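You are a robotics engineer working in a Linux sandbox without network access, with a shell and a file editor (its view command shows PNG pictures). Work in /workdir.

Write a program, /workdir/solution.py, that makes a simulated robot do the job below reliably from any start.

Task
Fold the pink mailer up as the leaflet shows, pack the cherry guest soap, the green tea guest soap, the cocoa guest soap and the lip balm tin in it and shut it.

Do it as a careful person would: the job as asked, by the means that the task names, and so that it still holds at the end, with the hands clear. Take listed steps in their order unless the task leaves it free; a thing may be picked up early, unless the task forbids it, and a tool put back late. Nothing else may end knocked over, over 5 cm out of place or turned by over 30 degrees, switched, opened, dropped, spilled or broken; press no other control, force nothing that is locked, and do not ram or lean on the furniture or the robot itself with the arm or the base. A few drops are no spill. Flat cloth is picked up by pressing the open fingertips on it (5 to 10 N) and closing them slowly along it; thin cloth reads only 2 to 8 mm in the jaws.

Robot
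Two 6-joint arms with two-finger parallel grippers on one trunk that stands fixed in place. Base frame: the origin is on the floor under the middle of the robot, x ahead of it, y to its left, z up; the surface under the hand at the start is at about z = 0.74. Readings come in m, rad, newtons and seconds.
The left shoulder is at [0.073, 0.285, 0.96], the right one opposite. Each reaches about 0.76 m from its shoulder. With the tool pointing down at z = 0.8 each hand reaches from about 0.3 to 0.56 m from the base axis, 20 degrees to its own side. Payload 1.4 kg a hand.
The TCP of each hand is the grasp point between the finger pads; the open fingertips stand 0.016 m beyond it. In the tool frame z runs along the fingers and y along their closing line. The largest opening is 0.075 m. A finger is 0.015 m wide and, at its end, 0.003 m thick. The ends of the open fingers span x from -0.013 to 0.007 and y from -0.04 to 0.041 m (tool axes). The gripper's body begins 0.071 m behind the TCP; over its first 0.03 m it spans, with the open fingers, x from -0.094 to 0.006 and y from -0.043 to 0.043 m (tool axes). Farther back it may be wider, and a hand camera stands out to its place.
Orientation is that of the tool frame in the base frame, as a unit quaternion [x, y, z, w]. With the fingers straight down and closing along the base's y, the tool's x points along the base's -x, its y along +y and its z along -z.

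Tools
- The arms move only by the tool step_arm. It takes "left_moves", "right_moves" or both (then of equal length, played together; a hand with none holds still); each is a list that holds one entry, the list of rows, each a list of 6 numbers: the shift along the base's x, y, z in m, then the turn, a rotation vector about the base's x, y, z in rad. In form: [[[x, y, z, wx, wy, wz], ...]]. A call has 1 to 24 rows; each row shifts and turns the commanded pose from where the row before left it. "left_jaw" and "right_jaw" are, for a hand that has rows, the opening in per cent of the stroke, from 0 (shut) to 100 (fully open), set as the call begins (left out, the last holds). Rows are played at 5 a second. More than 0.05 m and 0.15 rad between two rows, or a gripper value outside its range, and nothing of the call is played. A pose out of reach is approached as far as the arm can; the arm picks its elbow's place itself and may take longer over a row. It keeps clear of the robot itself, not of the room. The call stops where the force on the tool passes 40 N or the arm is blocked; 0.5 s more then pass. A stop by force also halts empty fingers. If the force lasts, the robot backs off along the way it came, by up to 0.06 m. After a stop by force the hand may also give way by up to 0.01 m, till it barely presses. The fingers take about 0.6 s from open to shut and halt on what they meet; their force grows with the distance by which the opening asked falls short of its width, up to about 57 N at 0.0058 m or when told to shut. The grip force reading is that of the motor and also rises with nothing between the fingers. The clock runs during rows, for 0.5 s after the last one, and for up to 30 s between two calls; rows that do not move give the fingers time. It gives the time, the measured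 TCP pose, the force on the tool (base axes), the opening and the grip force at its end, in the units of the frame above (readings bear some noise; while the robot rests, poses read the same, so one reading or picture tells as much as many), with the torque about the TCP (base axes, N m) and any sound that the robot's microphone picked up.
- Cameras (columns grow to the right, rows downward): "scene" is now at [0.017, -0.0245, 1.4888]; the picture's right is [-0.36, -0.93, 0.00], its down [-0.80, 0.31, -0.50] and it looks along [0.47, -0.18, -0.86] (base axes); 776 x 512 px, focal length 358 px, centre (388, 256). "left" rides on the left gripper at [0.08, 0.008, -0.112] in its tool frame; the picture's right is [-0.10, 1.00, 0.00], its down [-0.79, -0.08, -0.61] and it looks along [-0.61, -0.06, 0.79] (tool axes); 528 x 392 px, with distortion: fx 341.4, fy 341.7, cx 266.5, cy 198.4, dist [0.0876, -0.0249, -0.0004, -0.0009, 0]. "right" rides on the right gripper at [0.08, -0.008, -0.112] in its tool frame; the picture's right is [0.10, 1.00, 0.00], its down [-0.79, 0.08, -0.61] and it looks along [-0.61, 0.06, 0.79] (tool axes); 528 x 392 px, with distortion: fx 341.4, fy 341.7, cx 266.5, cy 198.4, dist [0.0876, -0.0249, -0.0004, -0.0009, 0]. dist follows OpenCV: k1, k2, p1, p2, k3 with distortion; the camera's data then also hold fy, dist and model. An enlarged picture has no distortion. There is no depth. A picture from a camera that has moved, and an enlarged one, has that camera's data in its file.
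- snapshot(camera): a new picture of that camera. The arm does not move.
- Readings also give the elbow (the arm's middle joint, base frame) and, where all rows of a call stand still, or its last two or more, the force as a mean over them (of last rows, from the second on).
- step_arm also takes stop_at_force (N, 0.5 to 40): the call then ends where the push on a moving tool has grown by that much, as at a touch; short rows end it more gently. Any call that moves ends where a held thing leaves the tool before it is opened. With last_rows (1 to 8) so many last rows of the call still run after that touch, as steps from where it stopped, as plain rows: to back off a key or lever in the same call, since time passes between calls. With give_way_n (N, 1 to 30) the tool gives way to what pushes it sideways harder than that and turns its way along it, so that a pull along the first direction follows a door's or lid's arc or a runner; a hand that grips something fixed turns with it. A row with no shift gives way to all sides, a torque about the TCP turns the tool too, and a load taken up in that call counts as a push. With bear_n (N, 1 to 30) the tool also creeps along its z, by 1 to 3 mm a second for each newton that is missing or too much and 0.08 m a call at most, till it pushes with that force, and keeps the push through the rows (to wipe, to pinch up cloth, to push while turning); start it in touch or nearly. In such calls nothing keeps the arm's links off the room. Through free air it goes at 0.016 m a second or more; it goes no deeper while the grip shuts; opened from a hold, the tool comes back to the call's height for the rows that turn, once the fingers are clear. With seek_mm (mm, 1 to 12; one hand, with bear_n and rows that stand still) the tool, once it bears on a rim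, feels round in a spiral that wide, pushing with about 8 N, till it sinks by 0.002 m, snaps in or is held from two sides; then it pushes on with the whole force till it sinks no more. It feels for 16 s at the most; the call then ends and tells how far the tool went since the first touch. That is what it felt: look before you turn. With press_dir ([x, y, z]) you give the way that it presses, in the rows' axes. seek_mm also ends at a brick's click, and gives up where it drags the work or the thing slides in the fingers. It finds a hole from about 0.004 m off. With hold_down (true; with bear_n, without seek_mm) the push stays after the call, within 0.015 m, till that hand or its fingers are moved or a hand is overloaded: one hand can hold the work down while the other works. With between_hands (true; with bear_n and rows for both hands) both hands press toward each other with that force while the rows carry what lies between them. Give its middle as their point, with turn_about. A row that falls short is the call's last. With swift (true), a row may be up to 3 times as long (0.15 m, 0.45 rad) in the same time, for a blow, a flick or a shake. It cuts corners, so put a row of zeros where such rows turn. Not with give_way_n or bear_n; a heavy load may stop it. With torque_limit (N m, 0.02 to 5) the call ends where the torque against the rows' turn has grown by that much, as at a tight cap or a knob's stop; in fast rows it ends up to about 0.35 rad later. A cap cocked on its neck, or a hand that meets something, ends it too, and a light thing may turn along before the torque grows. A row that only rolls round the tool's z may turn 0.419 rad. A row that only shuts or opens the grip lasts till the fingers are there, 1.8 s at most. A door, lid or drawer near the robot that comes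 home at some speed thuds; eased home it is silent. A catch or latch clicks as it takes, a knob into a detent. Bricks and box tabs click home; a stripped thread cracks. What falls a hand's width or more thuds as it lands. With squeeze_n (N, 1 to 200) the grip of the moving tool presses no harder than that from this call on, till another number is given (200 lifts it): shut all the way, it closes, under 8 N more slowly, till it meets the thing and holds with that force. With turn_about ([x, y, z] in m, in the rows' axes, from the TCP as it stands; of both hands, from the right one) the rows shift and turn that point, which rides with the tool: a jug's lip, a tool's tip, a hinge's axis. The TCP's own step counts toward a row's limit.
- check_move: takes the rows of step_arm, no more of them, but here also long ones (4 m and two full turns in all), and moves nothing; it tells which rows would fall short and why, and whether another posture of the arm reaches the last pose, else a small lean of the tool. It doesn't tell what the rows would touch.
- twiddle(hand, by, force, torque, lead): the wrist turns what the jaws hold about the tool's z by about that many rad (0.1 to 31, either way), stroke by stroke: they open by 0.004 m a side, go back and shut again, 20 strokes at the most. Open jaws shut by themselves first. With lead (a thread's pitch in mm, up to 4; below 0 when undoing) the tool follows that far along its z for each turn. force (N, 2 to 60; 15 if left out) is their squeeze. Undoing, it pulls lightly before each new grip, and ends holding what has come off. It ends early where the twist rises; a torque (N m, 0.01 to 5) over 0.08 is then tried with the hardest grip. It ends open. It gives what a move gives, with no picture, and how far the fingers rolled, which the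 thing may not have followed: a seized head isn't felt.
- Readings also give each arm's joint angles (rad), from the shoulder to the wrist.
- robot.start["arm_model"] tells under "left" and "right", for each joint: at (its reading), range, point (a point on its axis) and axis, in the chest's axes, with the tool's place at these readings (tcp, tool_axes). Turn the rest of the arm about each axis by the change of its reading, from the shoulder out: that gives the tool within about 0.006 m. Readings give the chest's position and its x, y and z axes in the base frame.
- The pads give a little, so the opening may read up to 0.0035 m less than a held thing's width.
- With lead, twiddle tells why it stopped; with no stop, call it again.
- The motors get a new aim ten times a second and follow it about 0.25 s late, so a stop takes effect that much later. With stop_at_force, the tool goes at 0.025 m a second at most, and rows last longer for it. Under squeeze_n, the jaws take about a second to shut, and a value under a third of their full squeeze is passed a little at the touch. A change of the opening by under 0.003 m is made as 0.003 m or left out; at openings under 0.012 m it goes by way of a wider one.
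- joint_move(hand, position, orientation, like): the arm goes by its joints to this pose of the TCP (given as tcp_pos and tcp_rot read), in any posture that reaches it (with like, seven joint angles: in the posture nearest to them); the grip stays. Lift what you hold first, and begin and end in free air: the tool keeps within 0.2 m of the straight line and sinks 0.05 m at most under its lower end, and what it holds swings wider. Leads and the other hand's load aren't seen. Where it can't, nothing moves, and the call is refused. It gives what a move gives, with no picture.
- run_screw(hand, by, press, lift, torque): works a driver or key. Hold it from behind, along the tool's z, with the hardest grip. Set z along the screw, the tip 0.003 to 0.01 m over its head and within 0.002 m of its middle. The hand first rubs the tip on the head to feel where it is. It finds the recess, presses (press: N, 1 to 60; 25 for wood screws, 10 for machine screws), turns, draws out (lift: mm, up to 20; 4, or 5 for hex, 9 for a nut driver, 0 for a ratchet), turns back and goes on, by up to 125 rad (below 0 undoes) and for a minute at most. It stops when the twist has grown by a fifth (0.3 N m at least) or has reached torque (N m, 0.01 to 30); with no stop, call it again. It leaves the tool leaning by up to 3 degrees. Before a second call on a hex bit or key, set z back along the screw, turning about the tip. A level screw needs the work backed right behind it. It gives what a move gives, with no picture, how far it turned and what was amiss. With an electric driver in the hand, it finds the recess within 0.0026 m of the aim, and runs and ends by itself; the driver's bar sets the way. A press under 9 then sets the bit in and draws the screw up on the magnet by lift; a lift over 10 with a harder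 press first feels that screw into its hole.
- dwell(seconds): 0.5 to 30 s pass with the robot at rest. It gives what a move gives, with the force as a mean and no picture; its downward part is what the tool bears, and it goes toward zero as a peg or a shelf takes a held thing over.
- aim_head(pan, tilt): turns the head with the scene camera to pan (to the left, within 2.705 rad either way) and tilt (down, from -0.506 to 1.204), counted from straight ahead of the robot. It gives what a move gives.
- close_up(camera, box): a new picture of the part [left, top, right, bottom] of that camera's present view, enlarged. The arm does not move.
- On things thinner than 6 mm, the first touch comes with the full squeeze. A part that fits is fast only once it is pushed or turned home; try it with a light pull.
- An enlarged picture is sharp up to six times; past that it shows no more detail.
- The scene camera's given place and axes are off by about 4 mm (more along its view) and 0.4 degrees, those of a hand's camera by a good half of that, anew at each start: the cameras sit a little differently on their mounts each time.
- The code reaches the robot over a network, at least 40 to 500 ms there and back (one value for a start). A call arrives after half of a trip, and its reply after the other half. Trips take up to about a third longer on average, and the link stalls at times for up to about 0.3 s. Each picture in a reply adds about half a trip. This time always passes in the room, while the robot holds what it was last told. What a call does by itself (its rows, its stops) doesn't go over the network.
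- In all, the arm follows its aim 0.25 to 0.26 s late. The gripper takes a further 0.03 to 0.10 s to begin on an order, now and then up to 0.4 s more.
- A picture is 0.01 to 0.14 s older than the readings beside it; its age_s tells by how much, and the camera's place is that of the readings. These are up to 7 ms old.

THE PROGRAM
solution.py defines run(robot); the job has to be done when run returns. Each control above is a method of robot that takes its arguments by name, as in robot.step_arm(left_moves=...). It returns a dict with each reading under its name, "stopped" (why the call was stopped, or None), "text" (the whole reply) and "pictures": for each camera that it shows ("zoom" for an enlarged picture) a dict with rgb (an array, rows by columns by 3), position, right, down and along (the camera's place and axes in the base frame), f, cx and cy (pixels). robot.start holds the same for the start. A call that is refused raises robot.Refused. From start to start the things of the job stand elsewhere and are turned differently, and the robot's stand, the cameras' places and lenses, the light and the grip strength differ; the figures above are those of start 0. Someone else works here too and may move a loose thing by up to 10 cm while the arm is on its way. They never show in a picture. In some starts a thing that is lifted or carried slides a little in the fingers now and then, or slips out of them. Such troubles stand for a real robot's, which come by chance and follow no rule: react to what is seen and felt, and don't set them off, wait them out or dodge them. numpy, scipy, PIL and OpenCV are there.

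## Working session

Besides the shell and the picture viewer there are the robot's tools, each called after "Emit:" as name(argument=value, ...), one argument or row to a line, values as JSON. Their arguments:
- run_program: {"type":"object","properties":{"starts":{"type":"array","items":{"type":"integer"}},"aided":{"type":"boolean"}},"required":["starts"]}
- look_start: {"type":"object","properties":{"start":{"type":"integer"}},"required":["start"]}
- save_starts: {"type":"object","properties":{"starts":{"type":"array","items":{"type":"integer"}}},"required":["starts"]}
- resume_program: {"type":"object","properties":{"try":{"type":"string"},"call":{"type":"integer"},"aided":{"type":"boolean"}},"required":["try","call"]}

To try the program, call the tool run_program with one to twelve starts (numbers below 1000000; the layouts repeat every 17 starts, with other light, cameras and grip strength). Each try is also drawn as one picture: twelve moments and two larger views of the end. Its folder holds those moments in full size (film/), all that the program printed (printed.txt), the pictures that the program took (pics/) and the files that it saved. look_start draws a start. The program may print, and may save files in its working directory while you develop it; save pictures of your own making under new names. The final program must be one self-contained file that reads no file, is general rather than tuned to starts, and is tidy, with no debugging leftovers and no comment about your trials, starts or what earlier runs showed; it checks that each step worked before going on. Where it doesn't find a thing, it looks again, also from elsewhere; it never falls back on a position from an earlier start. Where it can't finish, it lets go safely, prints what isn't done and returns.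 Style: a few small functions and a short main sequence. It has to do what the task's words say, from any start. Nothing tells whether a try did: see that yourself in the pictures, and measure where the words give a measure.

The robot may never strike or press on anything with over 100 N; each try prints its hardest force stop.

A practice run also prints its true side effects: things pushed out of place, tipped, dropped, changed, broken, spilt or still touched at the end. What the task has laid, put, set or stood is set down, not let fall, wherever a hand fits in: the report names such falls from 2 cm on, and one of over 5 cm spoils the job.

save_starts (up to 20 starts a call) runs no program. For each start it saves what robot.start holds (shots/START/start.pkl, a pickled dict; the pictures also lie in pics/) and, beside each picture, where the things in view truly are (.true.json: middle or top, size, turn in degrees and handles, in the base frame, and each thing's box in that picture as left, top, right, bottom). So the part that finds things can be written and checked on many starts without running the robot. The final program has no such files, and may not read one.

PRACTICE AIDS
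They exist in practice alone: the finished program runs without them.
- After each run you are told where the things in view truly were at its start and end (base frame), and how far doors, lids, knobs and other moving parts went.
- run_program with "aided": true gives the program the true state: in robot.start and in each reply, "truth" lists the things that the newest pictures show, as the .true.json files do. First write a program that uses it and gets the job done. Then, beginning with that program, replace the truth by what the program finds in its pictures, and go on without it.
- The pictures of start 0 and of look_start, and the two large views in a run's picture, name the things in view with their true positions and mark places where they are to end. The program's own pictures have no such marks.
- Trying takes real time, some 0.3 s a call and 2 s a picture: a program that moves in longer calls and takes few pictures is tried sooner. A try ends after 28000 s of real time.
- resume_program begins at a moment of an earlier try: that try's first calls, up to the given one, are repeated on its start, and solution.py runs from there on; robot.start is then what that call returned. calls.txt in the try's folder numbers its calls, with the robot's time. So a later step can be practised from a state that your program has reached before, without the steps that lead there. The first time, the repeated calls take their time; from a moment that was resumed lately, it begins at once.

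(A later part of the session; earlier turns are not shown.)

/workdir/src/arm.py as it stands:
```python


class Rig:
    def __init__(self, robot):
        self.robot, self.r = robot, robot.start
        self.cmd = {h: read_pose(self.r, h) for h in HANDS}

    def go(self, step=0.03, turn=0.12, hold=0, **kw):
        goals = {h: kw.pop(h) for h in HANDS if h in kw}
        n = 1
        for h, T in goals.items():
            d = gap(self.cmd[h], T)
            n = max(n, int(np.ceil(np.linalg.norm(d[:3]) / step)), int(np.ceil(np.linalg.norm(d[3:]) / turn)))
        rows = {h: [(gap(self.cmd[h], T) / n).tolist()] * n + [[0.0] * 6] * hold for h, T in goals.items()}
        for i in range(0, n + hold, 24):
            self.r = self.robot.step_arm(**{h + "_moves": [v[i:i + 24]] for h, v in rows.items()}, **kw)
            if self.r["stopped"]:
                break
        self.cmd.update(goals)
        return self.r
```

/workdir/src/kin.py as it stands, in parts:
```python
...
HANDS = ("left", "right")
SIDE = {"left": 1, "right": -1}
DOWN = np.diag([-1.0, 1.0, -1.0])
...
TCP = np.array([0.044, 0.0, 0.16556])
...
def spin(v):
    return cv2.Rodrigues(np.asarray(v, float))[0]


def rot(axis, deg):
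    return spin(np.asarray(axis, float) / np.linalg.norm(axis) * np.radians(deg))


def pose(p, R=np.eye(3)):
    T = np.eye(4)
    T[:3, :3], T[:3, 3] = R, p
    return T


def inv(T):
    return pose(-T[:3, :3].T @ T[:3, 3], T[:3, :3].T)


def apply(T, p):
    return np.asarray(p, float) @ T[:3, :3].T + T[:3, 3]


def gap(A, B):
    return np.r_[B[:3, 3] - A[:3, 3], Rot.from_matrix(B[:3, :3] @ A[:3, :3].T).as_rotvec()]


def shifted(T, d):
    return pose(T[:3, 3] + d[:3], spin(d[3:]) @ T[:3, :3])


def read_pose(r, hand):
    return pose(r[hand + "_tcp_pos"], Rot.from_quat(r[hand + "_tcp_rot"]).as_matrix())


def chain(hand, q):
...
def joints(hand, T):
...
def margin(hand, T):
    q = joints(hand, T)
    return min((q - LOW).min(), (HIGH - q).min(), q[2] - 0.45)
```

View /workdir/pics/rect.png

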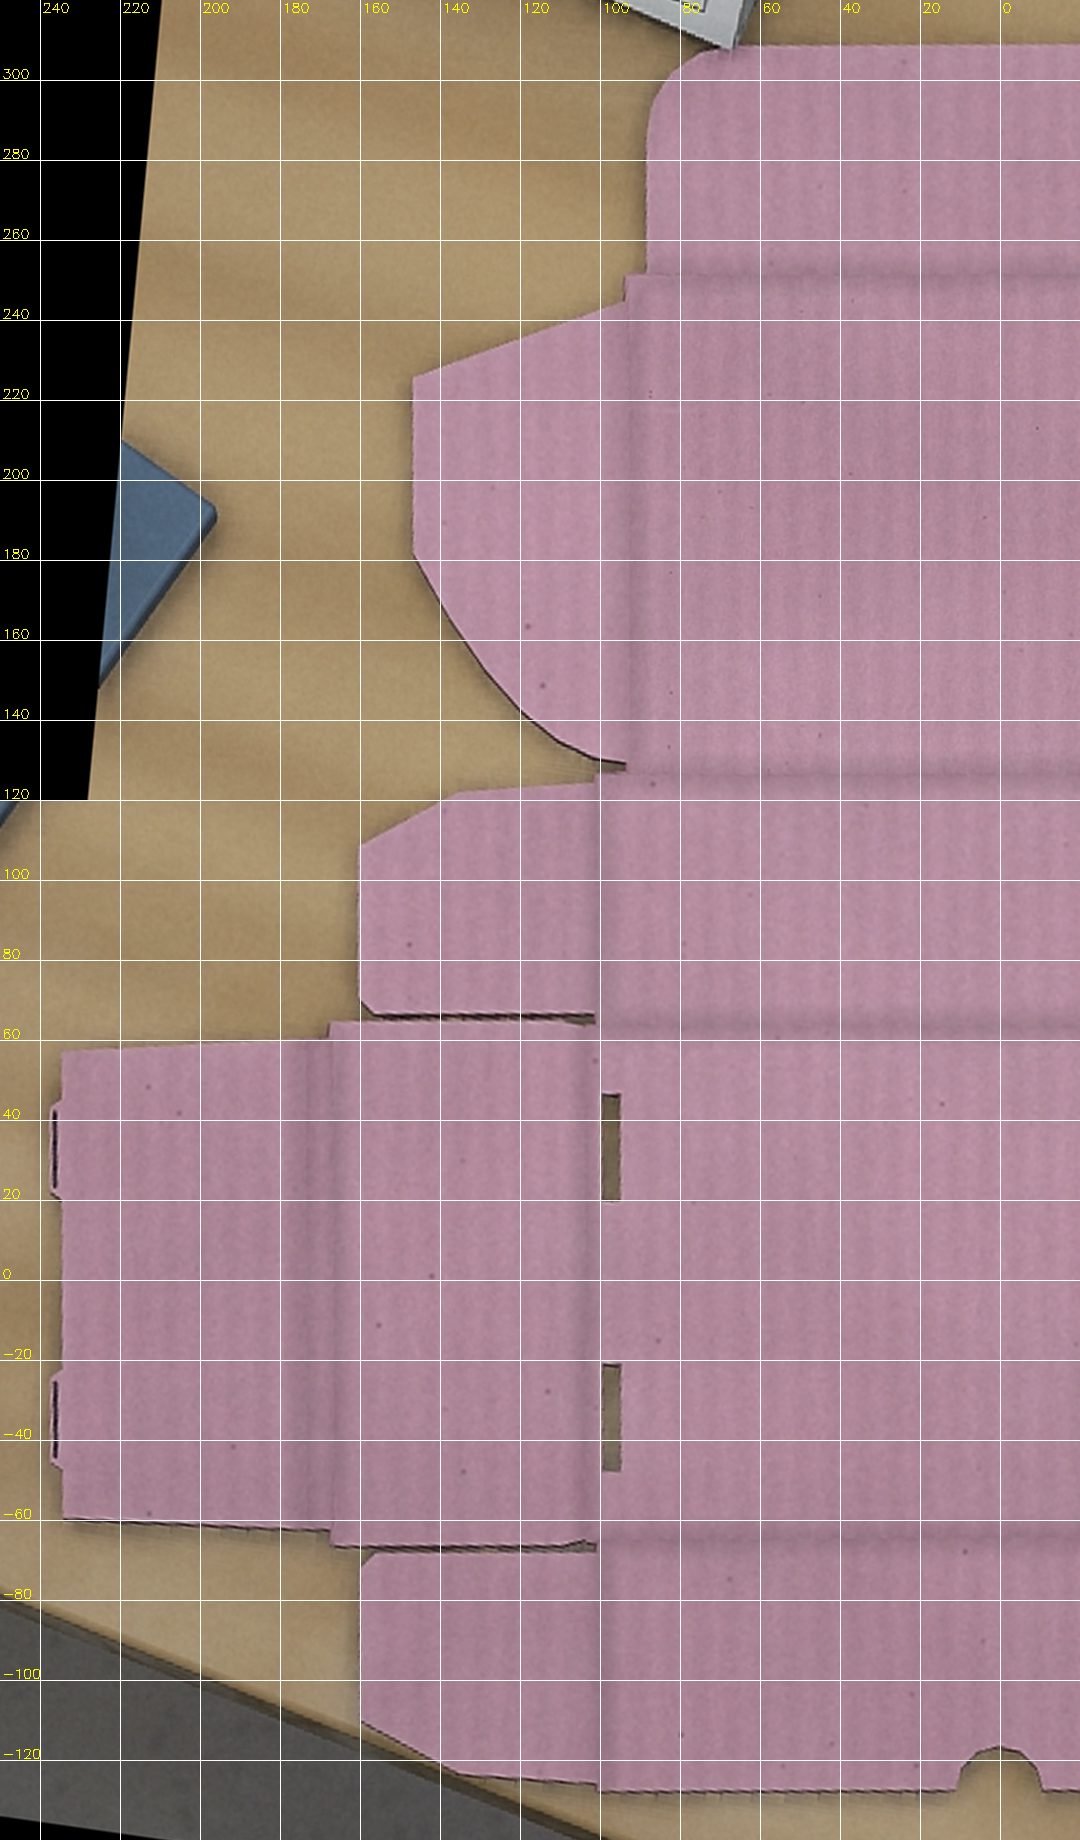

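```bash
cd /workdir; cat > src/card.py <<'E'


CARD = 0.003
EAR = [(67.3, 100), (67.3, 156.8), (70.5, 160), (109.8, 160), (122.7, 137), (125.5, 100)]
PANELS = {
    "base": (None, None, None, [(-64, -103.2), (-64, 103.2), (64, 103.2), (64, -103.2)]),
    "front": ("base", (-64, 0), Y, [(-64, -101.3), (-127, -101.3), (-127, -10.3), (-121.5, -9), (-118, -5.5), (-116.5, 0),
                                    (-118, 5.5), (-121.5, 9), (-127, 10.3), (-127, 101.3), (-64, 101.3)]),
    "back": ("base", (64, 0), -Y, [(64, -101.3), (64, 101.3), (127.3, 101.3), (127.3, -101.3)]),
    "lid": ("back", (127.3, 0), -Y, [(127.3, -93.7), (127.3, 93.7), (252, 93.7), (252, -93.7)]),
    "tuck": ("lid", (251, 0), -Y, [(251, -88.3), (251, 88.3), (288, 88.3), (296, 86.7), (303, 82), (307.8, 75), (309.5, 67),
                                   (309.5, -67), (307.8, -75), (303, -82), (296, -86.7), (288, -88.3)]),
}
for _h, _s in SIDE.items():
    for _name, _parent, _v, _shape in (
            ("front ear", "front", 99.8, [(-u, v) for u, v in EAR]),
            ("back ear", "back", 99.8, EAR),
            ("outer", "base", 103.2, [(-64.2, 103.2), (-65.3, 110), (-65.3, 167.6), (65.3, 167.6), (65.3, 110), (64.2, 103.2)]),
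            ("top", _h + " outer", 166.4, [(-61.3, 166.4), (-61.2, 173.1), (61.2, 173.1), (61.3, 166.4)]),
            ("inner", _h + " top", 173.1, [(-61.2, 173.1), (-58.2, 234.5), (58.2, 234.5), (61.2, 173.1)]),
            ("wing", "lid", 91.4, [(129.8, 91.4), (131, 102), (135.5, 111), (143, 120), (153, 129), (166, 138), (182, 147),
                                   (226.2, 147), (246, 91.4)])):
        PANELS[f"{_h} {_name}"] = (_parent, (0, _s * _v), _s * X, [(u, _s * v) for u, v in _shape])
SLOTS = [[(a * 20.5, b * 95), (a * 20.5, b * 99.5), (a * 47, b * 99.5), (a * 47, b * 95)] for a in (1, -1) for b in (1, -1)]


def flat_outline(spacing=4.0):
    """Points on the cut edges of the flat blank's top face, and their outward normals."""
    polys = [np.float32(p[3]) for p in PANELS.values()]
    points, normals = [], []
    for poly in polys + [np.float32(s) for s in SLOTS]:
        hole = len(poly) == 4 and np.ptp(poly[:, 1]) < 5
        for a, b in zip(poly, np.roll(poly, -1, 0)):
            length = np.linalg.norm(b - a)
            n = np.array([b[1] - a[1], a[0] - b[0]]) / length
            if (cv2.pointPolygonTest(poly, tuple(map(float, (a + b) / 2 + 0.5 * n)), False) > 0) != hole:
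                n = -n
            count = max(1, round(length / spacing))
            for t in (np.arange(count) + 0.5) / count:
                p = a + t * (b - a)
                if hole or all(cv2.pointPolygonTest(q, tuple(map(float, p + k * n)), False) < 0 for q in polys for k in (1, 4)):
                    points.append([*p / 1000, CARD])
                    normals.append([*n, 0])
    return np.array(points), np.array(normals)


def cam_pose(pic):
    u, _, vt = np.linalg.svd(np.array([pic["right"], pic["down"], pic["along"]], float).T)
    return pose(pic["position"], u @ vt)


def pixels(pic, q):
    """Pixel places of points given in the camera's own frame."""
    z = np.maximum(q[..., 2], 1e-3)
    x, y = q[..., 0] / z, q[..., 1] / z
    if pic.get("dist") is not None:
        k1, k2, p1, p2 = pic["dist"][:4]
        r = np.minimum(x * x + y * y, 1.5)
        k = 1 + k1 * r + k2 * r * r
        x, y = x * k + 2 * p1 * x * y + p2 * (r + 2 * x * x), y * k + p1 * (r + 2 * y * y) + 2 * p2 * x * y
    return np.stack([x * pic["f"] + pic["cx"], y * pic.get("fy", pic["f"]) + pic["cy"]], -1)


def sample(img, px):
    px = np.float32(px - 0.5)
    return cv2.remap(img, px[..., 0], px[..., 1], cv2.INTER_LINEAR, borderValue=0)
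E
cat > caltest.py <<'E'
exec(open('src/kin.py').read()+open('src/card.py').read())
import pickle,sys
from scipy.optimize import least_squares
np.set_printoptions(precision=1,suppress=True,linewidth=200)
P,N=flat_outline()
def maps(pic):
    f=cv2.GaussianBlur(pic['rgb'].astype('f4'),(0,0),.7)+8; L=np.log(f)
    mag=L[...,0]+L[...,2]-2*L[...,1]; val=f.max(2)
    m=(mag>.15)&(mag<.7)&(val>85)&(L[...,0]>L[...,2]-.05); ref=np.median(mag[m]); v=np.median(val[m])
    pink=np.clip((mag+.2)/(ref+.2),0,1)*np.clip((val/v-.25)/.4,0,1)
    grip=cv2.dilate(cv2.morphologyEx((val<.5*v).astype('u1'),cv2.MORPH_OPEN,np.ones((5,5))),np.ones((7,7)))
    return pink.astype('f4'),(1-grip).astype('f4')
def fit(pic,C):
    pink,free=maps(pic)
    for reach in (40,25,15,8,5,3,3):
        px=pixels(pic,apply(inv(C),P)); n=pixels(pic,apply(inv(C),P+N*1e-3))-px
        t=pixels(pic,apply(inv(C),P+np.cross(Z,N)*1e-3))-px; nn=np.c_[t[:,1],-t[:,0]]; nn*=np.sign((nn*n).sum(1))[:,None]; n=nn/np.linalg.norm(nn,axis=1)[:,None]
        s=np.arange(-reach-2,reach+2.1,.5); L=px[:,None]+n[:,None]*s[:,None]
        v=sample(pink,L); ok=sample(free,L)>.99
        d=(v[:,:-6]-v[:,6:])*(ok[:,:-6]&ok[:,6:]); ss=s[3:-3]
        k=np.argmax(d*np.exp(-.5*(ss/reach)**2),1); i=np.arange(len(k)); good=d[i,k]>.4
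        w=np.clip(d-.5*d[i,k][:,None],0,None)*(np.abs(ss-ss[k][:,None])<2.6); off=(w*ss).sum(1)/(w.sum(1)+1e-9)
        q=(px+n*off[:,None])[good]
        f=lambda x:np.r_[((pixels(pic,apply(inv(shifted(C,x)),P[good]))-q)*n[good]).sum(1),x[:3]*50,x[3:]*15]
        r=least_squares(f,np.zeros(6),loss='cauchy',f_scale=max(reach/5,.6),x_scale=[.01]*3+[.05]*3); C=shifted(C,r.x)
    J=r.jac; cov=np.linalg.inv(J.T@J)
    return C,good.sum(),np.median(np.abs(r.fun[:-6])),cov
if __name__=='__main__':
  for run in sys.argv[1:]:
    M,D=pickle.load(open(f'runs/{run}/cal.pkl','rb')); ims=[]
    for d in D:
        C0=inv(M)@cam_pose(d['pic']); C,n,e,cov=fit(d['pic'],C0); d['C']=M@C; d['n']=n; d['e']=e; d['cov']=cov
        T=read_pose(d['r'],d['h']); Tt=M@C@inv(cam_pose(d['pic']))@T; g=gap(T,Tt)
        print(d['h'][0],n,'%.2f'%e,'sd',np.sqrt(np.diag(cov))[:3].max().round(4),'tcp',g[:3]*1e3,'rot',np.degrees(g[3:]),'tool',np.degrees(g[3:]@T[:3,:3]),'q',np.degrees(joints(d['h'],Tt)-joints(d['h'],T)))
        im=d['pic']['rgb'][...,::-1].copy()
        for p in pixels(d['pic'],apply(inv(C),P)): cv2.circle(im,tuple(np.int32(np.clip(p,-99,999))),1,(0,255,0),-1)
        ims.append(cv2.resize(im,None,fx=.5,fy=.5,interpolation=cv2.INTER_AREA)); del d['pic']['rgb']
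    cv2.imwrite('pics/m.png',np.vstack([np.hstack(ims[i:i+6]) for i in range(0,36,6)]))
    pickle.dump(D,open(f'runs/{run}/fit.pkl','wb'))
E
python3 caltest.py 005_start14
```

```text
l 102 0.25 sd 0.0029 tcp [ 7.5  3.2 -4. ] rot [1.  2.3 2.2] tool [-0.8  0.8 -3.1] q [-0.9  2.7 -3.7  2.7 -0.3  1.5]
l 136 0.28 sd 0.0013 tcp [  7.3   7.1 -10. ] rot [0.9 1.5 1.4] tool [-1.5 -0.4 -1.6] q [-1.   1.3 -1.   1.3 -0.3  0.7]
l 299 0.23 sd 0.0004 tcp [-1.8  1.8 -5.8] rot [0.2 1.6 1.5] tool [ 0.9  0.8 -1.8] q [-0.3  1.  -0.6  0.8 -0.4  1.4]
l 250 0.17 sd 0.001 tcp [ 3.3 -0.9 -3.3] rot [0.7 1.8 1.3] tool [-0.   0.1 -2.3] q [-0.2  1.  -0.8  0.1 -0.1  2. ]
l 196 0.24 sd 0.0009 tcp [ 3.7  4.6 -6.2] rot [-0.   0.6  2.1] tool [-0.1  1.2 -1.8] q [-1.   1.3 -1.1  0.6 -0.4  1.2]
l 91 0.30 sd 0.0015 tcp [ 2.8  5.4 -6.2] rot [-0.1  0.8  1.9] tool [ 0.2  1.4 -1.4] q [-1.   1.  -0.7  0.5 -0.7  0.9]
l 271 0.21 sd 0.0007 tcp [ 1.1 -1.2 -2.9] rot [0.3 1.4 1.7] tool [ 0.5  0.3 -2.1] q [-0.2  1.1 -0.6  0.1 -0.4  1.6]
l 228 0.21 sd 0.0009 tcp [ 2.8 -1.1 -2.1] rot [0.1 1.3 1.5] tool [ 0.4  0.2 -1.9] q [-0.2  1.3 -1.5  0.6 -0.4  1.5]
l 123 0.27 sd 0.0022 tcp [ 4.7  8.6 -3.7] rot [-0.8  1.5  2. ] tool [-0.1  1.5 -2.2] q [-1.6 -0.2  1.7 -0.8 -1.5  0.5]
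l 267 0.25 sd 0.0008 tcp [-1.6  2.5 -6.3] rot [0.  1.1 1.9] tool [ 0.9  0.4 -2. ] q [-0.5  0.9  0.2 -0.2 -0.4  1.5]
l 281 0.27 sd 0.0006 tcp [ 2.   0.9 -3.3] rot [0.7 1.6 1.5] tool [-0.6  0.6 -2.2] q [-0.4  1.1 -0.7  0.8 -0.   1.3]
l 239 0.33 sd 0.0009 tcp [ 4.7  1.7 -3.3] rot [1.4 1.3 2.2] tool [-0.5  1.  -2.7] q [-0.7  3.2 -5.1  3.3  0.1  1.6]
l 80 0.34 sd 0.0027 tcp [ 2.4  4.1 -4.7] rot [0.6 0.9 1.7] tool [-0.5  0.1 -1.9] q [-0.7  0.8 -0.   0.  -0.   1.1]
l 187 0.31 sd 0.0015 tcp [ 5.9  4.7 -8.2] rot [1.1 1.6 1.6] tool [-1.  -0.8 -2.2] q [-1.   1.3 -0.5  0.8 -0.   0.9]
l 128 0.38 sd 0.0019 tcp [ 8.3  5.3 -8.5] rot [1.1 1.8 1.8] tool [-1.   0.3 -2.6] q [-1.2  1.4 -0.8  0.9 -0.5  1. ]
l 132 0.32 sd 0.0011 tcp [-0.3  4.4 -6. ] rot [-0.1  1.1  1.6] tool [ 1.5  0.3 -1.2] q [-0.8  0.9 -0.5  0.5 -0.9  0.9]
l 95 0.25 sd 0.0016 tcp [ 5.7  5.4 -8.4] rot [1.1 1.4 1.6] tool [-1.  -1.2 -1.8] q [-1.1  1.5 -0.7  0.8  0.1  0.6]
l 258 0.24 sd 0.0007 tcp [ 5.   4.9 -6.8] rot [0.8 0.9 1.9] tool [-1.3  0.8 -1.7] q [-0.9  1.1 -0.5  0.8 -0.2  1.1]
r 111 0.14 sd 0.0015 tcp [-2.2  0.3 -0.8] rot [-3.1 -1.4 -1.5] tool [ 0.8 -3.6  0.2] q [ 1.1 -2.4  2.9 -2.4  3.7  2. ]
r 214 0.27 sd 0.0007 tcp [-1.   5.5  6.2] rot [ 0.5 -6.2 -0.1] tool [ 4.9 -2.1  3.2] q [ 2.4 -1.8  1.8 -1.9  4.   4.2]
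r 195 0.27 sd 0.0009 tcp [2.2 1.5 2.5] rot [-2.6 -5.2 -0. ] tool [ 5.4 -1.   1.9] q [ 1.7 -2.5  3.  -3.4  4.   3. ]
r 271 0.22 sd 0.0009 tcp [-1.6  1.2  2.8] rot [-2.3 -3.4 -1.8] tool [-2.8 -3.4  1. ] q [ 1.8 -3.   3.1 -2.7  3.9  3.1]
r 307 0.23 sd 0.0006 tcp [-1.5 -2.4  3.8] rot [-2.  -3.  -2.7] tool [ 3.2 -2.9  1.3] q [ 1.6 -3.   2.2 -1.6  4.3  3. ]
r 188 0.22 sd 0.0007 tcp [-5.2  0.8 -0.3] rot [-3.  -1.1 -1.7] tool [ 1.8 -3.1  0.1] q [ 1.3 -2.9  3.  -2.1  3.8  2.2]
r 114 0.25 sd 0.0016 tcp [-3.7  2.2  2.8] rot [-1.9 -1.4 -3. ] tool [-0.8 -3.7  0.5] q [ 1.9 -3.1  2.9 -2.1  4.8  3. ]
r 114 0.17 sd 0.0012 tcp [-4.   2.  -2.4] rot [-3.7 -0.7 -1.1] tool [ 0.2 -3.9  0.1] q [ 1.2 -2.9  4.1 -3.7  3.7  2.3]
r 191 0.27 sd 0.0021 tcp [-0.7  2.   0.9] rot [-3.1 -1.7 -2.1] tool [-2.3 -3.3  0.5] q [ 2.  -2.5  0.9 -0.7  4.6  3.3]
r 172 0.24 sd 0.0006 tcp [ 0.8 -1.3  3.1] rot [-2.7 -4.2 -1.2] tool [ 4.  -2.7  1.8] q [ 1.4 -2.6  2.9 -3.   3.8  2.9]
r 193 0.24 sd 0.0008 tcp [ 1.6 -6.1  6.7] rot [-3.2 -3.4 -1.5] tool [3.5 3.3 1. ] q [ 1.2 -2.8  1.6 -1.8  4.   2.3]
r 158 0.18 sd 0.0011 tcp [-1.6 -9.5 -3.9] rot [-4.6 -1.4  0.5] tool [ 4.5  1.9 -0.2] q [ 0.6 -1.9  1.6 -2.   4.4  1.4]
r 86 0.24 sd 0.0011 tcp [-6.4  1.3 -6.1] rot [-3.9 -0.8  0.5] tool [ 1.1 -3.9 -0.2] q [ 0.9 -4.4  7.8 -5.6  3.6  1.8]
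r 137 0.22 sd 0.0016 tcp [ 1.7  2.5 -0.6] rot [-3.  -3.7 -1.1] tool [-3.7 -3.1  1.1] q [ 2.2 -1.8  1.2 -2.   4.1  3.8]
r 136 0.27 sd 0.0019 tcp [-4.3  3.8 -2.5] rot [-3.3 -2.6 -0.9] tool [-2.6 -3.4  0.1] q [ 1.9 -2.3  2.6 -2.8  4.2  3.1]
r 282 0.24 sd 0.0004 tcp [-4.9 -4.  -5.1] rot [-4.2 -0.8  0. ] tool [ 3.3 -2.7 -0.3] q [ 0.8 -2.3  2.2 -2.   4.   1.6]
r 131 0.19 sd 0.0022 tcp [ 6.6 -3.   0.1] rot [-3.6 -3.6  0.7] tool [4.6 1.6 1.8] q [ 1.  -0.8  0.7 -2.1  3.8  2.6]
r 65 0.27 sd 0.0042 tcp [-4.3  5.2  2.6] rot [-1.8 -2.2 -2.8] tool [-1.9 -3.5  0.5] q [ 1.8 -2.8  4.5 -3.9  4.6  2.7]
```

View /workdir/pics/m.png

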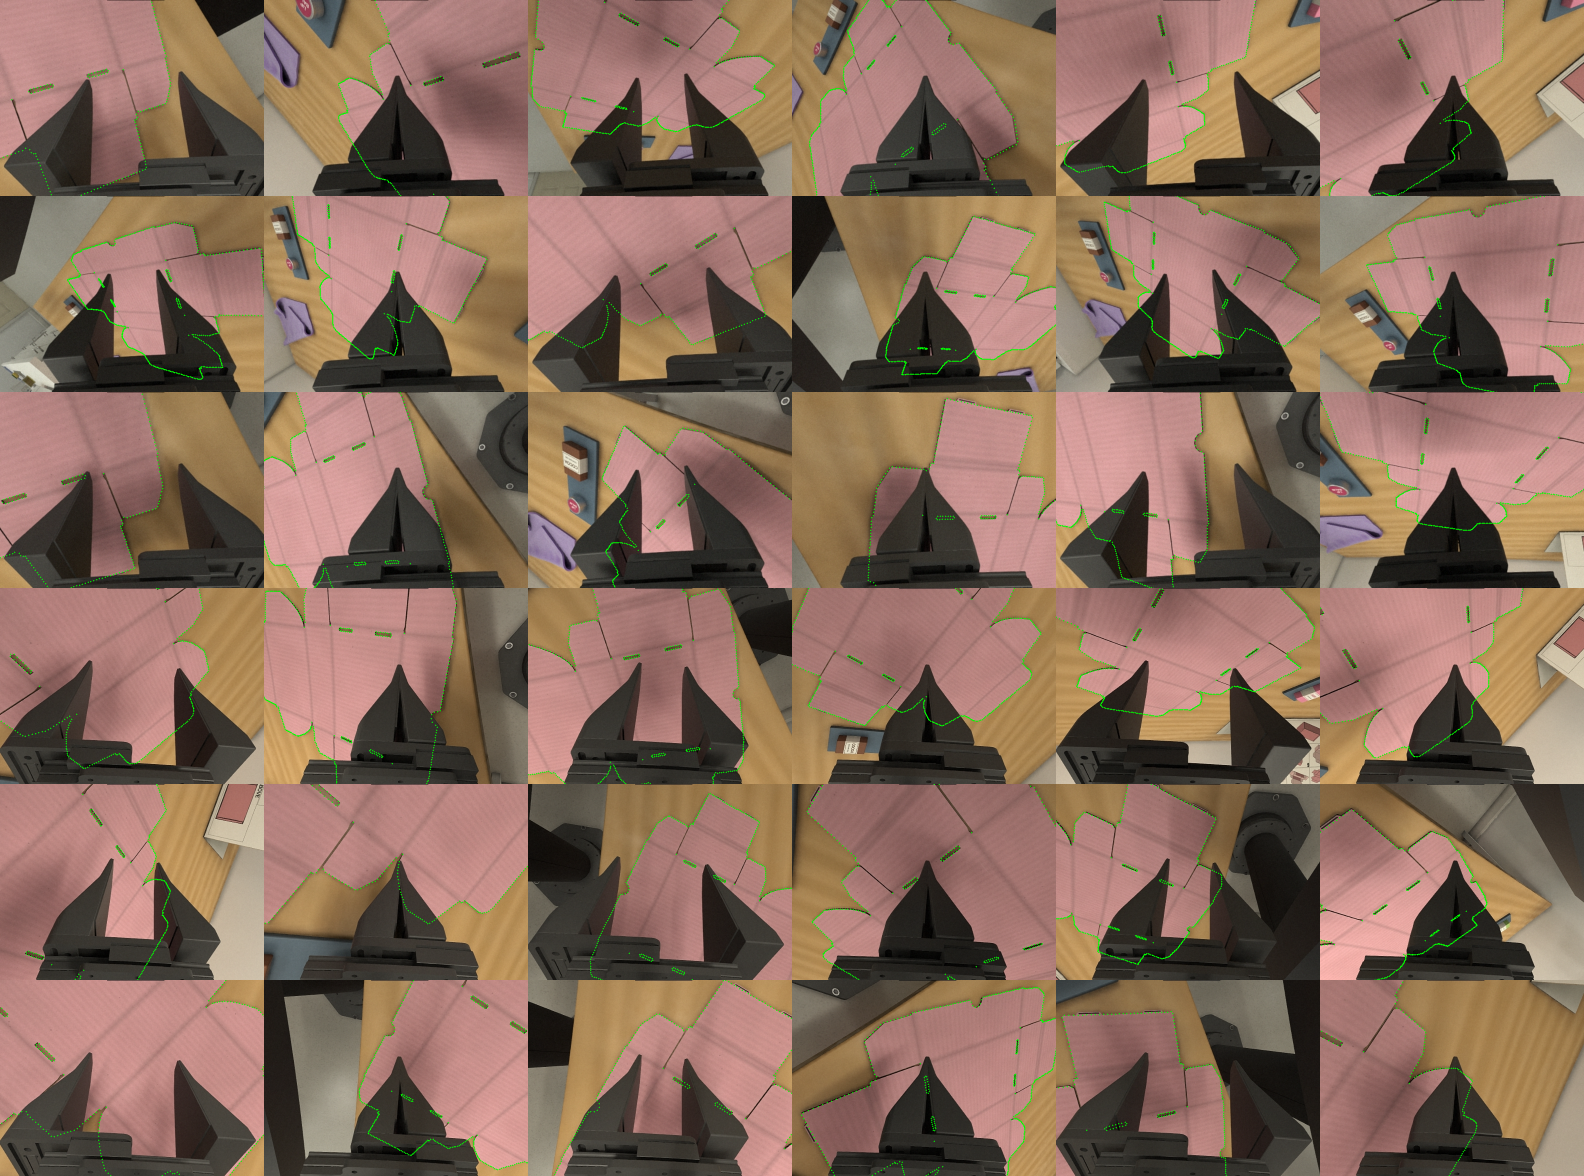

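```bash
cd /workdir; python3 caltest.py 005_start1 >/dev/null; cat > calfit.py <<'E'
exec(open('src/kin.py').read()+open('src/card.py').read())
import pickle,sys
from scipy.optimize import least_squares
np.set_printoptions(precision=2,suppress=True,linewidth=200)
def grav(h,q):
    T,p,a=chain(h,q); w=T[:3,3]-T[:3,:3]@TCP
    ms=[(1.4,(p[1]+p[2])/2,1),(1.0,(p[2]+p[3])/2,2),(.45,p[4],3),(.9,w+T[:3,:3]@[0,0,.07],5)]
    return np.array([sum(np.cross(c-p[j],-Z*9.81*m)@a[j] for m,c,k in ms if k>=j) for j in range(6)])
for run in sys.argv[1:]:
    D=[d for d in pickle.load(open(f'runs/{run}/fit.pkl','rb')) if d['n']>100 and d['e']<.5]
    for d in D:
        T=read_pose(d['r'],d['h']); d['q']=joints(d['h'],T); d['mount']=inv(T)@cam_pose(d['pic']); d['g']=grav(d['h'],d['q']); d['lag']=np.tanh((joints(d['h'],d['cmd'])-d['q'])/.002)
    M0=pickle.load(open(f'runs/{run}/cal.pkl','rb'))[0]
    for mode in ([],['g'],['lag'],['g','lag','sg'],['g','sc']):
        def parts(x,d):
            k=HANDS.index(d['h']); y=x[3+k*12:15+k*12]; e=x[27:].reshape(-1,6)
            dq=y[:6].copy()
            for m,c in zip(mode,e): dq+=c*{'g':d['g']*.3,'lag':d['lag'],'sg':np.tanh(d['g']/.1),'sc':d['q']-[0,.6,1.6,1,0,0]}[m]
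            Mi=shifted(M0,np.array([x[0],x[1],0,0,0,x[2]]))
            C=chain(d['h'],d['q']+dq)[0]@shifted(d['mount'],y[6:]); Cm=Mi@inv(M0)@d['C']
            return C,Cm
        def f(x):
            o=[]
            for d in D:
                C,Cm=parts(x,d); g=gap(C,Cm); g=np.r_[g[:3]@M0[:3,:3],g[3:]@M0[:3,:3]]
                o+=list(np.linalg.cholesky(np.linalg.inv(d['cov']+np.diag([.0005]*3+[.001]*3)**2)).T@g)
            return np.r_[o,x[27:]/.03,x[9:15]/.004,x[21:27]/.004]
        r=least_squares(f,np.zeros(27+6*len(mode)),x_scale=.01); x=r.x
        E=np.array([gap(*[c@inv(d['mount']) for c in parts(x,d)]) for d in D])
        print(run,mode,'chi',np.sqrt(np.mean(r.fun**2)).round(2),'tcp rms',E[:,:3].std(0)*1e3,'rot',np.degrees(E[:,3:].std(0)),'M',x[:3]*1e3)
        for k in (0,1): y=x[3+k*12:15+k*12]; print('    ',np.degrees(y[:6]),y[6:9]*1e3,np.degrees(y[9:]))
        for m,c in zip(mode,x[27:].reshape(-1,6)): print('    ',m,np.degrees(c))
E
python3 calfit.py 005_start14 005_start1
```

```text
005_start14 [] chi 1.92 tcp rms [1.39 1.3  1.11] rot [0.37 0.25 0.25] M [ 2.97  4.31 11.89]
     [-1.35  0.34  0.44  0.46 -0.44  1.21] [-2.22 -1.51  2.01] [-0.14 -0.25  0.01]
     [ 2.13 -0.77  1.34 -3.26  3.94  2.74] [ 1.62 -1.67 -5.67] [0.13 0.09 0.01]
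005_start14 ['g'] chi 1.53 tcp rms [1.32 0.92 0.99] rot [0.35 0.33 0.23] M [ 3.55  4.89 13.29]
     [-1.4  -0.67  0.47  0.69 -0.31  1.25] [-2.74 -1.09  4.35] [ 0.05 -0.15  0.01]
     [ 2.12 -1.61  1.11 -2.64  4.    2.65] [ 1.05 -1.23 -2.84] [0.02 0.23 0.  ]
     g [ 0.    0.21 -0.06  2.62  1.4   0.  ]
005_start14 ['lag'] chi 1.5 tcp rms [1.11 1.21 1.02] rot [0.37 0.24 0.19] M [ 3.03  4.98 13.12]
     [-1.41  0.53  0.32  0.49 -0.41  1.13] [-1.15 -1.51  1.2 ] [-0.05 -0.34  0.01]
     [ 2.23 -0.78  1.24 -3.09  3.94  2.77] [ 1.57 -1.6  -5.09] [0.1  0.05 0.01]
     lag [-0.16 -0.01 -0.11 -0.14 -0.02 -0.13]
005_start14 ['g', 'lag', 'sg'] chi 1.2 tcp rms [1.05 0.94 0.97] rot [0.36 0.31 0.18] M [ 3.46  5.17 13.84]
     [-1.41 -0.13  0.5   0.67 -0.34  1.21] [-1.62 -0.96  2.89] [ 0.04 -0.28  0.01]
     [ 2.16 -1.27  1.23 -2.69  3.94  2.65] [ 1.44 -1.36 -3.52] [0.07 0.16 0.  ]
     g [ 0.    0.14 -0.23  1.54 -1.85 -0.  ]
     lag [-0.14 -0.03 -0.06 -0.03 -0.02 -0.09]
     sg [0.   0.   0.   0.13 0.26 0.  ]
005_start14 ['g', 'sc'] chi 1.38 tcp rms [1.21 0.95 0.97] rot [0.33 0.33 0.21] M [ 5.11  5.38 14.52]
     [-1.22 -0.29  0.41  0.54 -0.34  1.19] [-2.14 -1.24  2.31] [ 0.02 -0.2   0.01]
     [ 2.26 -1.34  0.93 -2.58  4.    2.58] [ 1.43 -1.24 -3.34] [0.03 0.12 0.  ]
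     g [ 0.    0.27 -0.28  2.09 -0.14  0.  ]
     sc [-0.44 -0.62 -0.31 -0.27 -0.15  0.  ]
005_start1 [] chi 1.99 tcp rms [1.21 1.27 1.1 ] rot [0.26 0.23 0.17] M [ 6.36 11.12 31.94]
     [-1.14 -0.07  0.38 -0.06  1.82 -0.02] [ 0.95 -1.73 -1.51] [-0.34 -0.04  0.01]
     [ 1.44  0.16 -0.37 -3.33 -0.31 -1.67] [-2.29 -1.52  3.32] [ 0.11 -0.    0.  ]
005_start1 ['g'] chi 1.55 tcp rms [0.98 1.16 1.01] rot [0.24 0.17 0.15] M [ 5.65 11.57 30.82]
     [-1.1  -0.73  0.12 -0.01  1.9  -0.04] [ 1.32 -1.34 -0.67] [-0.28  0.02  0.01]
     [ 1.52 -0.62 -0.66 -3.31 -0.2  -1.51] [-2.15 -1.49  4.72] [-0.04  0.06  0.01]
     g [-0.    0.15  0.31  1.83  1.1   0.  ]
005_start1 ['lag'] chi 1.67 tcp rms [1.11 0.99 1.09] rot [0.24 0.18 0.15] M [ 6.45 11.56 33.31]
     [-1.21 -0.04  0.45 -0.07  1.89  0.06] [ 1.23 -1.59 -1.94] [-0.28 -0.09  0.01]
     [ 1.48  0.52 -0.8  -3.17 -0.33 -1.69] [-1.74 -1.37  2.24] [ 0.1  -0.07  0.  ]
     lag [-0.16 -0.05 -0.15 -0.21 -0.04 -0.04]
005_start1 ['g', 'lag', 'sg'] chi 1.29 tcp rms [0.94 0.9  0.97] rot [0.22 0.15 0.13] M [ 6.08 11.34 30.67]
     [-1.12 -0.54  0.06 -0.02  1.96 -0.01] [ 1.4  -1.34 -1.02] [-0.24 -0.02  0.  ]
     [ 1.5  -0.23 -0.86 -3.33 -0.21 -1.51] [-1.69 -1.39  3.29] [-0.04 -0.02  0.01]
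     g [ 0.    0.13  0.26  0.84 -1.02  0.  ]
     lag [-0.14 -0.04 -0.05 -0.06 -0.04 -0.05]
     sg [-0.    0.    0.    0.14  0.17  0.  ]
005_start1 ['g', 'sc'] chi 1.39 tcp rms [0.87 1.11 0.93] rot [0.23 0.17 0.13] M [ 6.36 11.02 30.06]
     [-0.88 -0.33 -0.08  0.02  1.88 -0.03] [ 2.02 -1.25 -1.63] [-0.27 -0.09  0.01]
     [ 1.7  -0.04 -0.91 -3.39 -0.21 -1.49] [-1.3  -1.4   2.41] [-0.05 -0.01  0.01]
     g [-0.    0.16  0.16  1.42  0.8  -0.  ]
     sc [-0.43 -0.39 -0.24 -0.16 -0.02 -0.07]
```

```bash
cd /workdir; python3 - <<'E'
src=open('calfit.py').read().split('for run in')[0]; exec(src)
for run in ('005_start14','005_start1'):
  D0=[d for d in pickle.load(open(f'runs/{run}/fit.pkl','rb')) if d['n']>100 and d['e']<.5]
  M0=pickle.load(open(f'runs/{run}/cal.pkl','rb'))[0]
  for h in HANDS:
    D=[d for d in D0 if d['h']==h]
    for d in D:
        T=read_pose(d['r'],d['h']); d['q']=joints(d['h'],T); d['mount']=inv(T)@cam_pose(d['pic']); d['g']=grav(d['h'],d['q']); d['lag']=np.tanh((joints(d['h'],d['cmd'])-d['q'])/.002)
    for mode in ('-','base','base g lag','base g lag sc','base g lag tilt', 'g lag sc'):
        def parts(x,d):
            dq=x[:6].copy(); B=np.eye(4)
            if 'g' in mode.split(): dq+=d['g']*np.r_[0,x[18],x[18],x[19],x[19],0]*.1
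            if 'lag' in mode: dq+=d['lag']*x[20]*np.array([1,0,0,0,0,1])
            if 'sc' in mode: dq+=x[21:27]*(d['q']-[0,.6,1.6,1,0,0])
            if 'base' in mode: B[:3,3]=x[12:15]
            if 'tilt' in mode: B[:3,:3]=spin([x[15],x[16],0]); c=np.array([.06,.3*SIDE[h],.96]); B[:3,3]+=c-B[:3,:3]@c
            return B@chain(d['h'],d['q']+dq)[0]@shifted(d['mount'],x[6:12]),d['C']
        def f(x):
            o=[]
            for d in D:
                C,Cm=parts(x,d); g=gap(C,Cm); g=np.r_[g[:3]@M0[:3,:3],g[3:]@M0[:3,:3]]
                o+=list(np.linalg.cholesky(np.linalg.inv(d['cov']+np.diag([.0003]*3+[.0005]*3)**2)).T@g)
            return np.r_[o,x[12:]/.03,x[6:12]/.004]
        r=least_squares(f,np.zeros(27),x_scale=.01); x=r.x
        print(run[4:],h[0],mode,'chi',np.sqrt(np.mean(r.fun**2)).round(2),'q',np.degrees(x[:6]),'m',(x[6:9]*1e3).round(1),'b',(x[12:15]*1e3).round(1),np.degrees(x[15:17]) if 'tilt' in mode else '',np.degrees(x[18:21]) if 'lag' in mode else '',np.degrees(x[21:]) if 'sc' in mode else '')
E
```

```text
start14 l - chi 2.98 q [-0.82  0.52  0.12  0.57 -0.51  1.09] m [-2.8 -1.7  1.9] b [0. 0. 0.]   
start14 l base chi 2.8 q [-0.61 -0.11  0.36  0.94 -0.54  1.24] m [-2.3 -1.4  1.3] b [ 2.9  0.2 -4.3]   
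start14 l base g lag chi 1.84 q [-0.61 -0.49  0.05  0.97 -0.44  1.19] m [-1.8 -0.9  3. ] b [ 3.  -0.4 -2.1]  [ 0.45  5.82 -0.13] 
start14 l base g lag sc chi 1.78 q [-0.5  -0.38 -0.36  1.08 -0.39  1.19] m [-1.8 -1.1  2.2] b [ 2.1  0.1 -2.8]  [ 0.58  3.68 -0.11] [-0.16 -0.26 -0.14 -0.31  0.04  0.  ]
start14 l base g lag tilt chi 1.4 q [-0.49  0.69 -0.21  0.95 -0.64  1.43] m [-2.3 -1.   2.1] b [ 2.   0.9 -2.9] [-0.13 -0.84] [ 0.22  5.07 -0.13] 
start14 l g lag sc chi 1.85 q [-0.58  0.14 -0.77  0.89 -0.4   1.07] m [-1.7 -1.2  2.2] b [-0.  0.  0.]  [ 0.7   4.71 -0.11] [-0.27 -0.33  0.06 -0.12  0.12 -0.  ]
start14 r - chi 2.69 q [ 1.61 -1.37  2.6  -3.83  3.83  2.87] m [ 2.2 -1.7 -7.1] b [0. 0. 0.]   
start14 r base chi 2.29 q [ 1.48 -0.69  1.55 -3.51  3.93  2.76] m [ 1.7 -1.8 -5.5] b [-4.7 -0.2  1.4]   
start14 r base g lag chi 1.59 q [ 1.4  -1.52  1.17 -3.12  3.97  2.69] m [ 1.2 -1.6 -3.9] b [-5.1  0.2  1.2]  [ 0.68  4.32 -0.11] 
start14 r base g lag sc chi 1.33 q [ 1.46 -0.33  0.8  -2.67  4.01  2.59] m [ 1.9 -1.3 -4.8] b [-7.6 -0.2 -1.2]  [-0.31  3.79 -0.1 ] [-0.46 -0.01 -0.51 -0.4   0.36  0.02]
start14 r base g lag tilt chi 1.34 q [ 1.4  -0.16  0.47 -2.76  3.86  2.69] m [ 1.3 -1.6 -3.5] b [-7.7 -0.6  0.3] [ 0.12 -0.78] [ 0.43  5.74 -0.13] 
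start14 r g lag sc chi 1.85 q [ 1.59 -1.31  3.18 -3.62  3.94  2.88] m [ 1.4 -1.2 -5.5] b [0. 0. 0.]  [-0.6   7.57 -0.1 ] [ 0.16  0.71 -0.56  0.06  0.2   0.03]
start1 l - chi 2.61 q [ 0.44 -0.01  0.22  0.03  1.78 -0.23] m [ 0.7 -1.5 -1.5] b [0. 0. 0.]   
start1 l base chi 2.49 q [ 0.59 -0.48  0.53  0.22  1.74 -0.09] m [ 1.3 -1.5 -2.4] b [ 2.6  0.4 -2.8]   
start1 l base g lag chi 2.02 q [ 0.56 -1.37  0.57  0.15  1.85 -0.12] m [ 1.7 -1.1 -2. ] b [ 3.4 -0.6 -2.9]  [ 0.65  3.91 -0.07] 
start1 l base g lag sc chi 1.79 q [ 0.71 -0.48  0.    0.2   1.84 -0.12] m [ 2.  -1.2 -2.9] b [ 1.4  0.3 -2.7]  [ 0.37  2.98 -0.06] [-0.36 -0.35 -0.21 -0.26  0.22 -0.04]
start1 l base g lag tilt chi 1.56 q [ 0.62  0.22  0.28  0.14  1.67 -0.01] m [ 1.  -1.2 -1.7] b [ 1.5  0.6 -2.4] [-0.12 -0.87] [ 0.19  6.44 -0.07] 
start1 l g lag sc chi 1.83 q [ 0.62 -0.1  -0.12 -0.07  1.85 -0.21] m [ 1.8 -1.2 -2.4] b [-0. -0.  0.]  [ 0.38  4.52 -0.07] [-0.39 -0.45 -0.12 -0.03  0.27 -0.04]
start1 r - chi 5.61 q [ 0.65 -1.64  3.53 -5.08 -0.38 -0.87] m [ 2.  -2.8  0. ] b [0. 0. 0.]   
start1 r base chi 2.78 q [-0.58  0.21 -0.39 -3.35 -0.36 -1.82] m [-2.4 -1.7  2.3] b [-18.4   3.9  -0.5]   
start1 r base g lag chi 1.76 q [-0.41 -0.52 -0.57 -3.42 -0.25 -1.64] m [-1.7 -1.7  3.9] b [-17.2   2.7   1. ]  [ 0.56  6.4  -0.1 ] 
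start1 r base g lag sc chi 1.43 q [-0.28 -0.61 -0.59 -3.5  -0.32 -1.64] m [-1.  -1.9  2.1] b [-16.2   3.6   0. ]  [ 0.79  1.21 -0.09] [-0.25 -0.81 -0.55 -0.53 -0.46 -0.  ]
start1 r base g lag tilt chi 1.6 q [-0.32 -0.46 -0.27 -3.61 -0.42 -1.49] m [-1.9 -2.   4.5] b [-17.    2.2   2.6] [-0.35 -0.05] [ 0.38  5.72 -0.11] 
start1 r g lag sc chi 3.4 q [ 0.54 -1.57  4.97 -5.84 -0.2  -0.72] m [ 0.2 -2.   3. ] b [ 0.  0. -0.]  [-1.31  4.   -0.07] [ 0.29 -0.66 -2.26 -1.32 -0.49  0.07]
```

```bash
cd /workdir
cat > offcal.py <<'E'
src=open('calfit.py').read().split('for run in')[0]; exec(src)
for run in sys.argv[1:]:
  D0=[d for d in pickle.load(open(f'runs/{run}/fit.pkl','rb')) if d['n']>100 and d['e']<.5]
  M0=pickle.load(open(f'runs/{run}/cal.pkl','rb'))[0]; out={}
  for h in HANDS:
    D=[d for d in D0 if d['h']==h]
    for d in D:
        T=read_pose(d['r'],d['h']); d['q']=joints(d['h'],T); d['mount']=inv(T)@cam_pose(d['pic'])
    def f(x):
        o=[]
        for d in D:
            c=np.array([.06,.3*SIDE[h],.96]); R=spin([x[15],x[16],0]); B=pose(x[12:15]+c-R@c,R)
            C=B@chain(h,d['q']+x[:6])[0]@shifted(d['mount'],x[6:12]); g=gap(C,d['C']); g=np.r_[g[:3]@M0[:3,:3],g[3:]@M0[:3,:3]]
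            o+=list(np.linalg.cholesky(np.linalg.inv(d['cov']+np.diag([.0007]*3+[.001]*3)**2)).T@g)
        return np.r_[o,x[12:]/.02,x[6:9]/.002,x[9:12]/.004]
    r=least_squares(f,np.zeros(17),x_scale=.01); out[h]=r.x; print(r.x*1e3)
  pickle.dump(out,open(f'cal_{run.split("start")[1]}.pkl','wb'))
E
python3 offcal.py 005_start14 005_start1
cat > dev.py <<'E'
exec(open('/workdir/src/kin.py').read()+open('/workdir/src/card.py').read()+open('/workdir/src/arm.py').read())
import pickle,os,copy
np.set_printoptions(precision=1,suppress=True,linewidth=200)
SH={'front wall':'F','back wall':'B','lid':'LID','left outer wall':'lo','left wall top':'lt','left inner wall':'li','right outer wall':'ro','right wall top':'rt','right inner wall':'ri','left front ear':'lfe','right front ear':'rfe','left back ear':'lbe','right back ear':'rbe','left lid wing':'lw','right lid wing':'rw'}
class Spy:
    def __init__(s,robot,n): s.robot,s.n,s.start,s.Refused=robot,n,robot.start,robot.Refused
    def __getattr__(s,k):
        def f(**kw):
            s.n+=1
            return getattr(s.robot,k)(**kw)
        return f
def tool(yaw,lean=0,toward=0):
    "yaw of the tool; fingers lean by `lean` deg pointing toward azimuth `toward`"
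    return rot(rot(Z,toward)@-Y,lean)@rot(Z,yaw)@DOWN
class Dev(Rig):
    def __init__(s,robot,start,resume=None):
        s.cal=pickle.load(open(f'/workdir/cal_{start}.pkl','rb'))
        Rig.__init__(s,Spy(robot,resume[1] if resume else 0)); s.log=open('log.txt','w'); s.states={}; s.ang={}
        if resume:
            st=pickle.load(open(f'/workdir/runs/{resume[0]}/states.pkl','rb')); s.states={k:v for k,v in st.items() if k<=resume[1]}
            s.cmd,s.M,s.cam,s.ang=copy.deepcopy(s.states[max(s.states)])
        else: s.cam={k:v for k,v in robot.start['pictures']['scene'].items() if k!='rgb'}
        s.truth(robot.start)
    def base(s,h):
        x=s.cal[h]; c=np.array([.06,.3*SIDE[h],.96]); R=spin([x[15],x[16],0]); return pose(x[12:15]+c-R@c,R)
    def true(s,h,T=None):
        return s.base(h)@chain(h,joints(h,read_pose(s.r,h) if T is None else T)+s.cal[h][:6])[0]
    def order(s,h,T): return chain(h,joints(h,inv(s.base(h))@T)-s.cal[h][:6])[0]
    def truth(s,r):
        s.seen={}
        for t in r.get('truth') or []:
            if t['name']=='pink mailer': s.M=pose([*t['centre'][:2],.74],rot(Z,t['yaw']+90)); s.mt=t
            elif 'now' in t: n=t['name'][12:]; s.seen[SH.get(n,n)]=t['now']
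        s.ang.update(s.seen)
    def tip(s,h): return apply(inv(s.M)@s.true(h),[0,0,.016])*1e3
    def at(s,h,p,R):
        T=s.M@pose(np.array(p)/1e3,R)@pose([0,0,-.016]); T=s.order(h,T)
        if margin(h,T)<0: print('LIMIT',h,p,np.degrees(joints(h,T)),file=s.log)
        return T
    def note(s,tag='',hands=HANDS):
        s.truth(s.r); m=getattr(s,'mt',None)
        o=f"{s.robot.n} {tag} "+' '.join(f"{h[0]}{s.tip(h)} F{np.array(s.r[h+'_force'])@s.M[:3,:3]}" for h in hands)
        o+=' '+' '.join(f'{k}={v:g}' for k,v in s.seen.items() if abs(v)>.5)+(f" M{m['centre']}{m['yaw']},{m['tilt']}" if m and m!=getattr(s,'lastm',0) and [m[k] for k in('centre','yaw','tilt')]!=[getattr(s,'lastm',{}).get(k) for k in('centre','yaw','tilt')] else '')+(f" STOP {s.r['stopped']}" if s.r['stopped'] else '')
        s.lastm=m or {}
        for k,v in s.r.items():
            if 'sound' in k or 'micro' in k or 'reach' in k: o+=f' [{k}: {v}]'
        print(o,file=s.log,flush=True)
        s.states[s.robot.n]=copy.deepcopy((s.cmd,s.M,s.cam,s.ang)); pickle.dump(s.states,open('states.pkl','wb'))
    def mv(s,h,p,R,tag='',**kw):
        if 'jaw' in kw: kw[h+'_jaw']=kw.pop('jaw')
        s.go(**{h:s.at(h,p,R)},**kw); s.note(tag,[h])
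    def path(s,h,pts,tag='',**kw):
        if 'jaw' in kw: kw[h+'_jaw']=kw.pop('jaw')
        rows=[]
        for p,R in pts:
            T=s.at(h,p,R); d=gap(s.cmd[h],T); n=int(max(np.linalg.norm(d[:3])/.03,np.linalg.norm(d[3:])/.14))+1
            rows+=[(d/n).tolist()]*n; s.cmd[h]=T
        for i in range(0,len(rows),24): s.r=s.robot.step_arm(**{h+'_moves':[rows[i:i+24]]},**kw)
        s.note(tag,[h])
    def zoom(s,p=(0,0,30),half=120):
        c=s.cam; q=apply(inv(cam_pose(c))@s.M,np.array(p)/1e3); x,y=pixels(c,q); k=half/1e3/q[2]*c['f']
        r=s.robot.close_up(camera='scene',box=[int(max(x-1.5*k,0)),int(max(y-k,0)),int(min(x+1.5*k,776)),int(min(y+k,512))]); s.truth(r); return r
    def snap(s,c='scene'):
        r=s.robot.snapshot(camera=c); s.truth(r); return r
E
cat > solution.py <<'E'
exec(open('/workdir/dev.py').read())
def run(robot):
    g=Dev(robot,14)
    H=tool(-60)
    g.mv('left',(25,20,80),H,jaw=0)
    R=tool(90,25,0)
    g.mv('right',(-140,-50,60),R,jaw=0)
    for z in (15,8,4,1,-2,-5): g.mv('left',(25,20,z),H,'down',step=.01)
    for z in (15,8,4,2,0,-2): g.mv('right',(-140,-50,z),R,'down',step=.01)
    g.zoom((-130,-50,10),40)
    for u in (-132,-128,-125,-122): g.mv('right',(u,-50,-1),R,'in',step=.003)
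    g.zoom((-130,-50,10),40)
    for a in (3,6,10,15,20,30,40):
        g.mv('right',(-64-58*np.cos(np.radians(a)),-50,58*np.sin(np.radians(a))),R,f'arc{a}',step=.003)
        if a in(10,40): g.zoom((-130,-50,10),60)
E
```

```text
[ -8.    -0.28   3.74  17.8  -14.17  27.06  -2.85  -0.94   1.88   0.19  -1.86   0.44   2.69   0.85  -4.68   6.63  -9.45]
[ 26.9   -6.    20.78 -57.7   66.82  49.     1.46  -1.66  -5.19   1.82   1.59   0.75  -5.89  -0.9    0.73  -1.32  -5.21]
[11.86 -1.53  8.53  2.56 29.17  0.69  0.78 -1.11 -2.75 -5.19  1.36  0.62  2.2   0.64 -3.1   1.58 -7.87]
[ -7.88  -9.43   0.9  -61.45  -8.63 -29.93  -1.99  -2.12   3.61  -0.13  -0.67   1.03 -17.06   3.53   1.66  -9.97   5.57]
```

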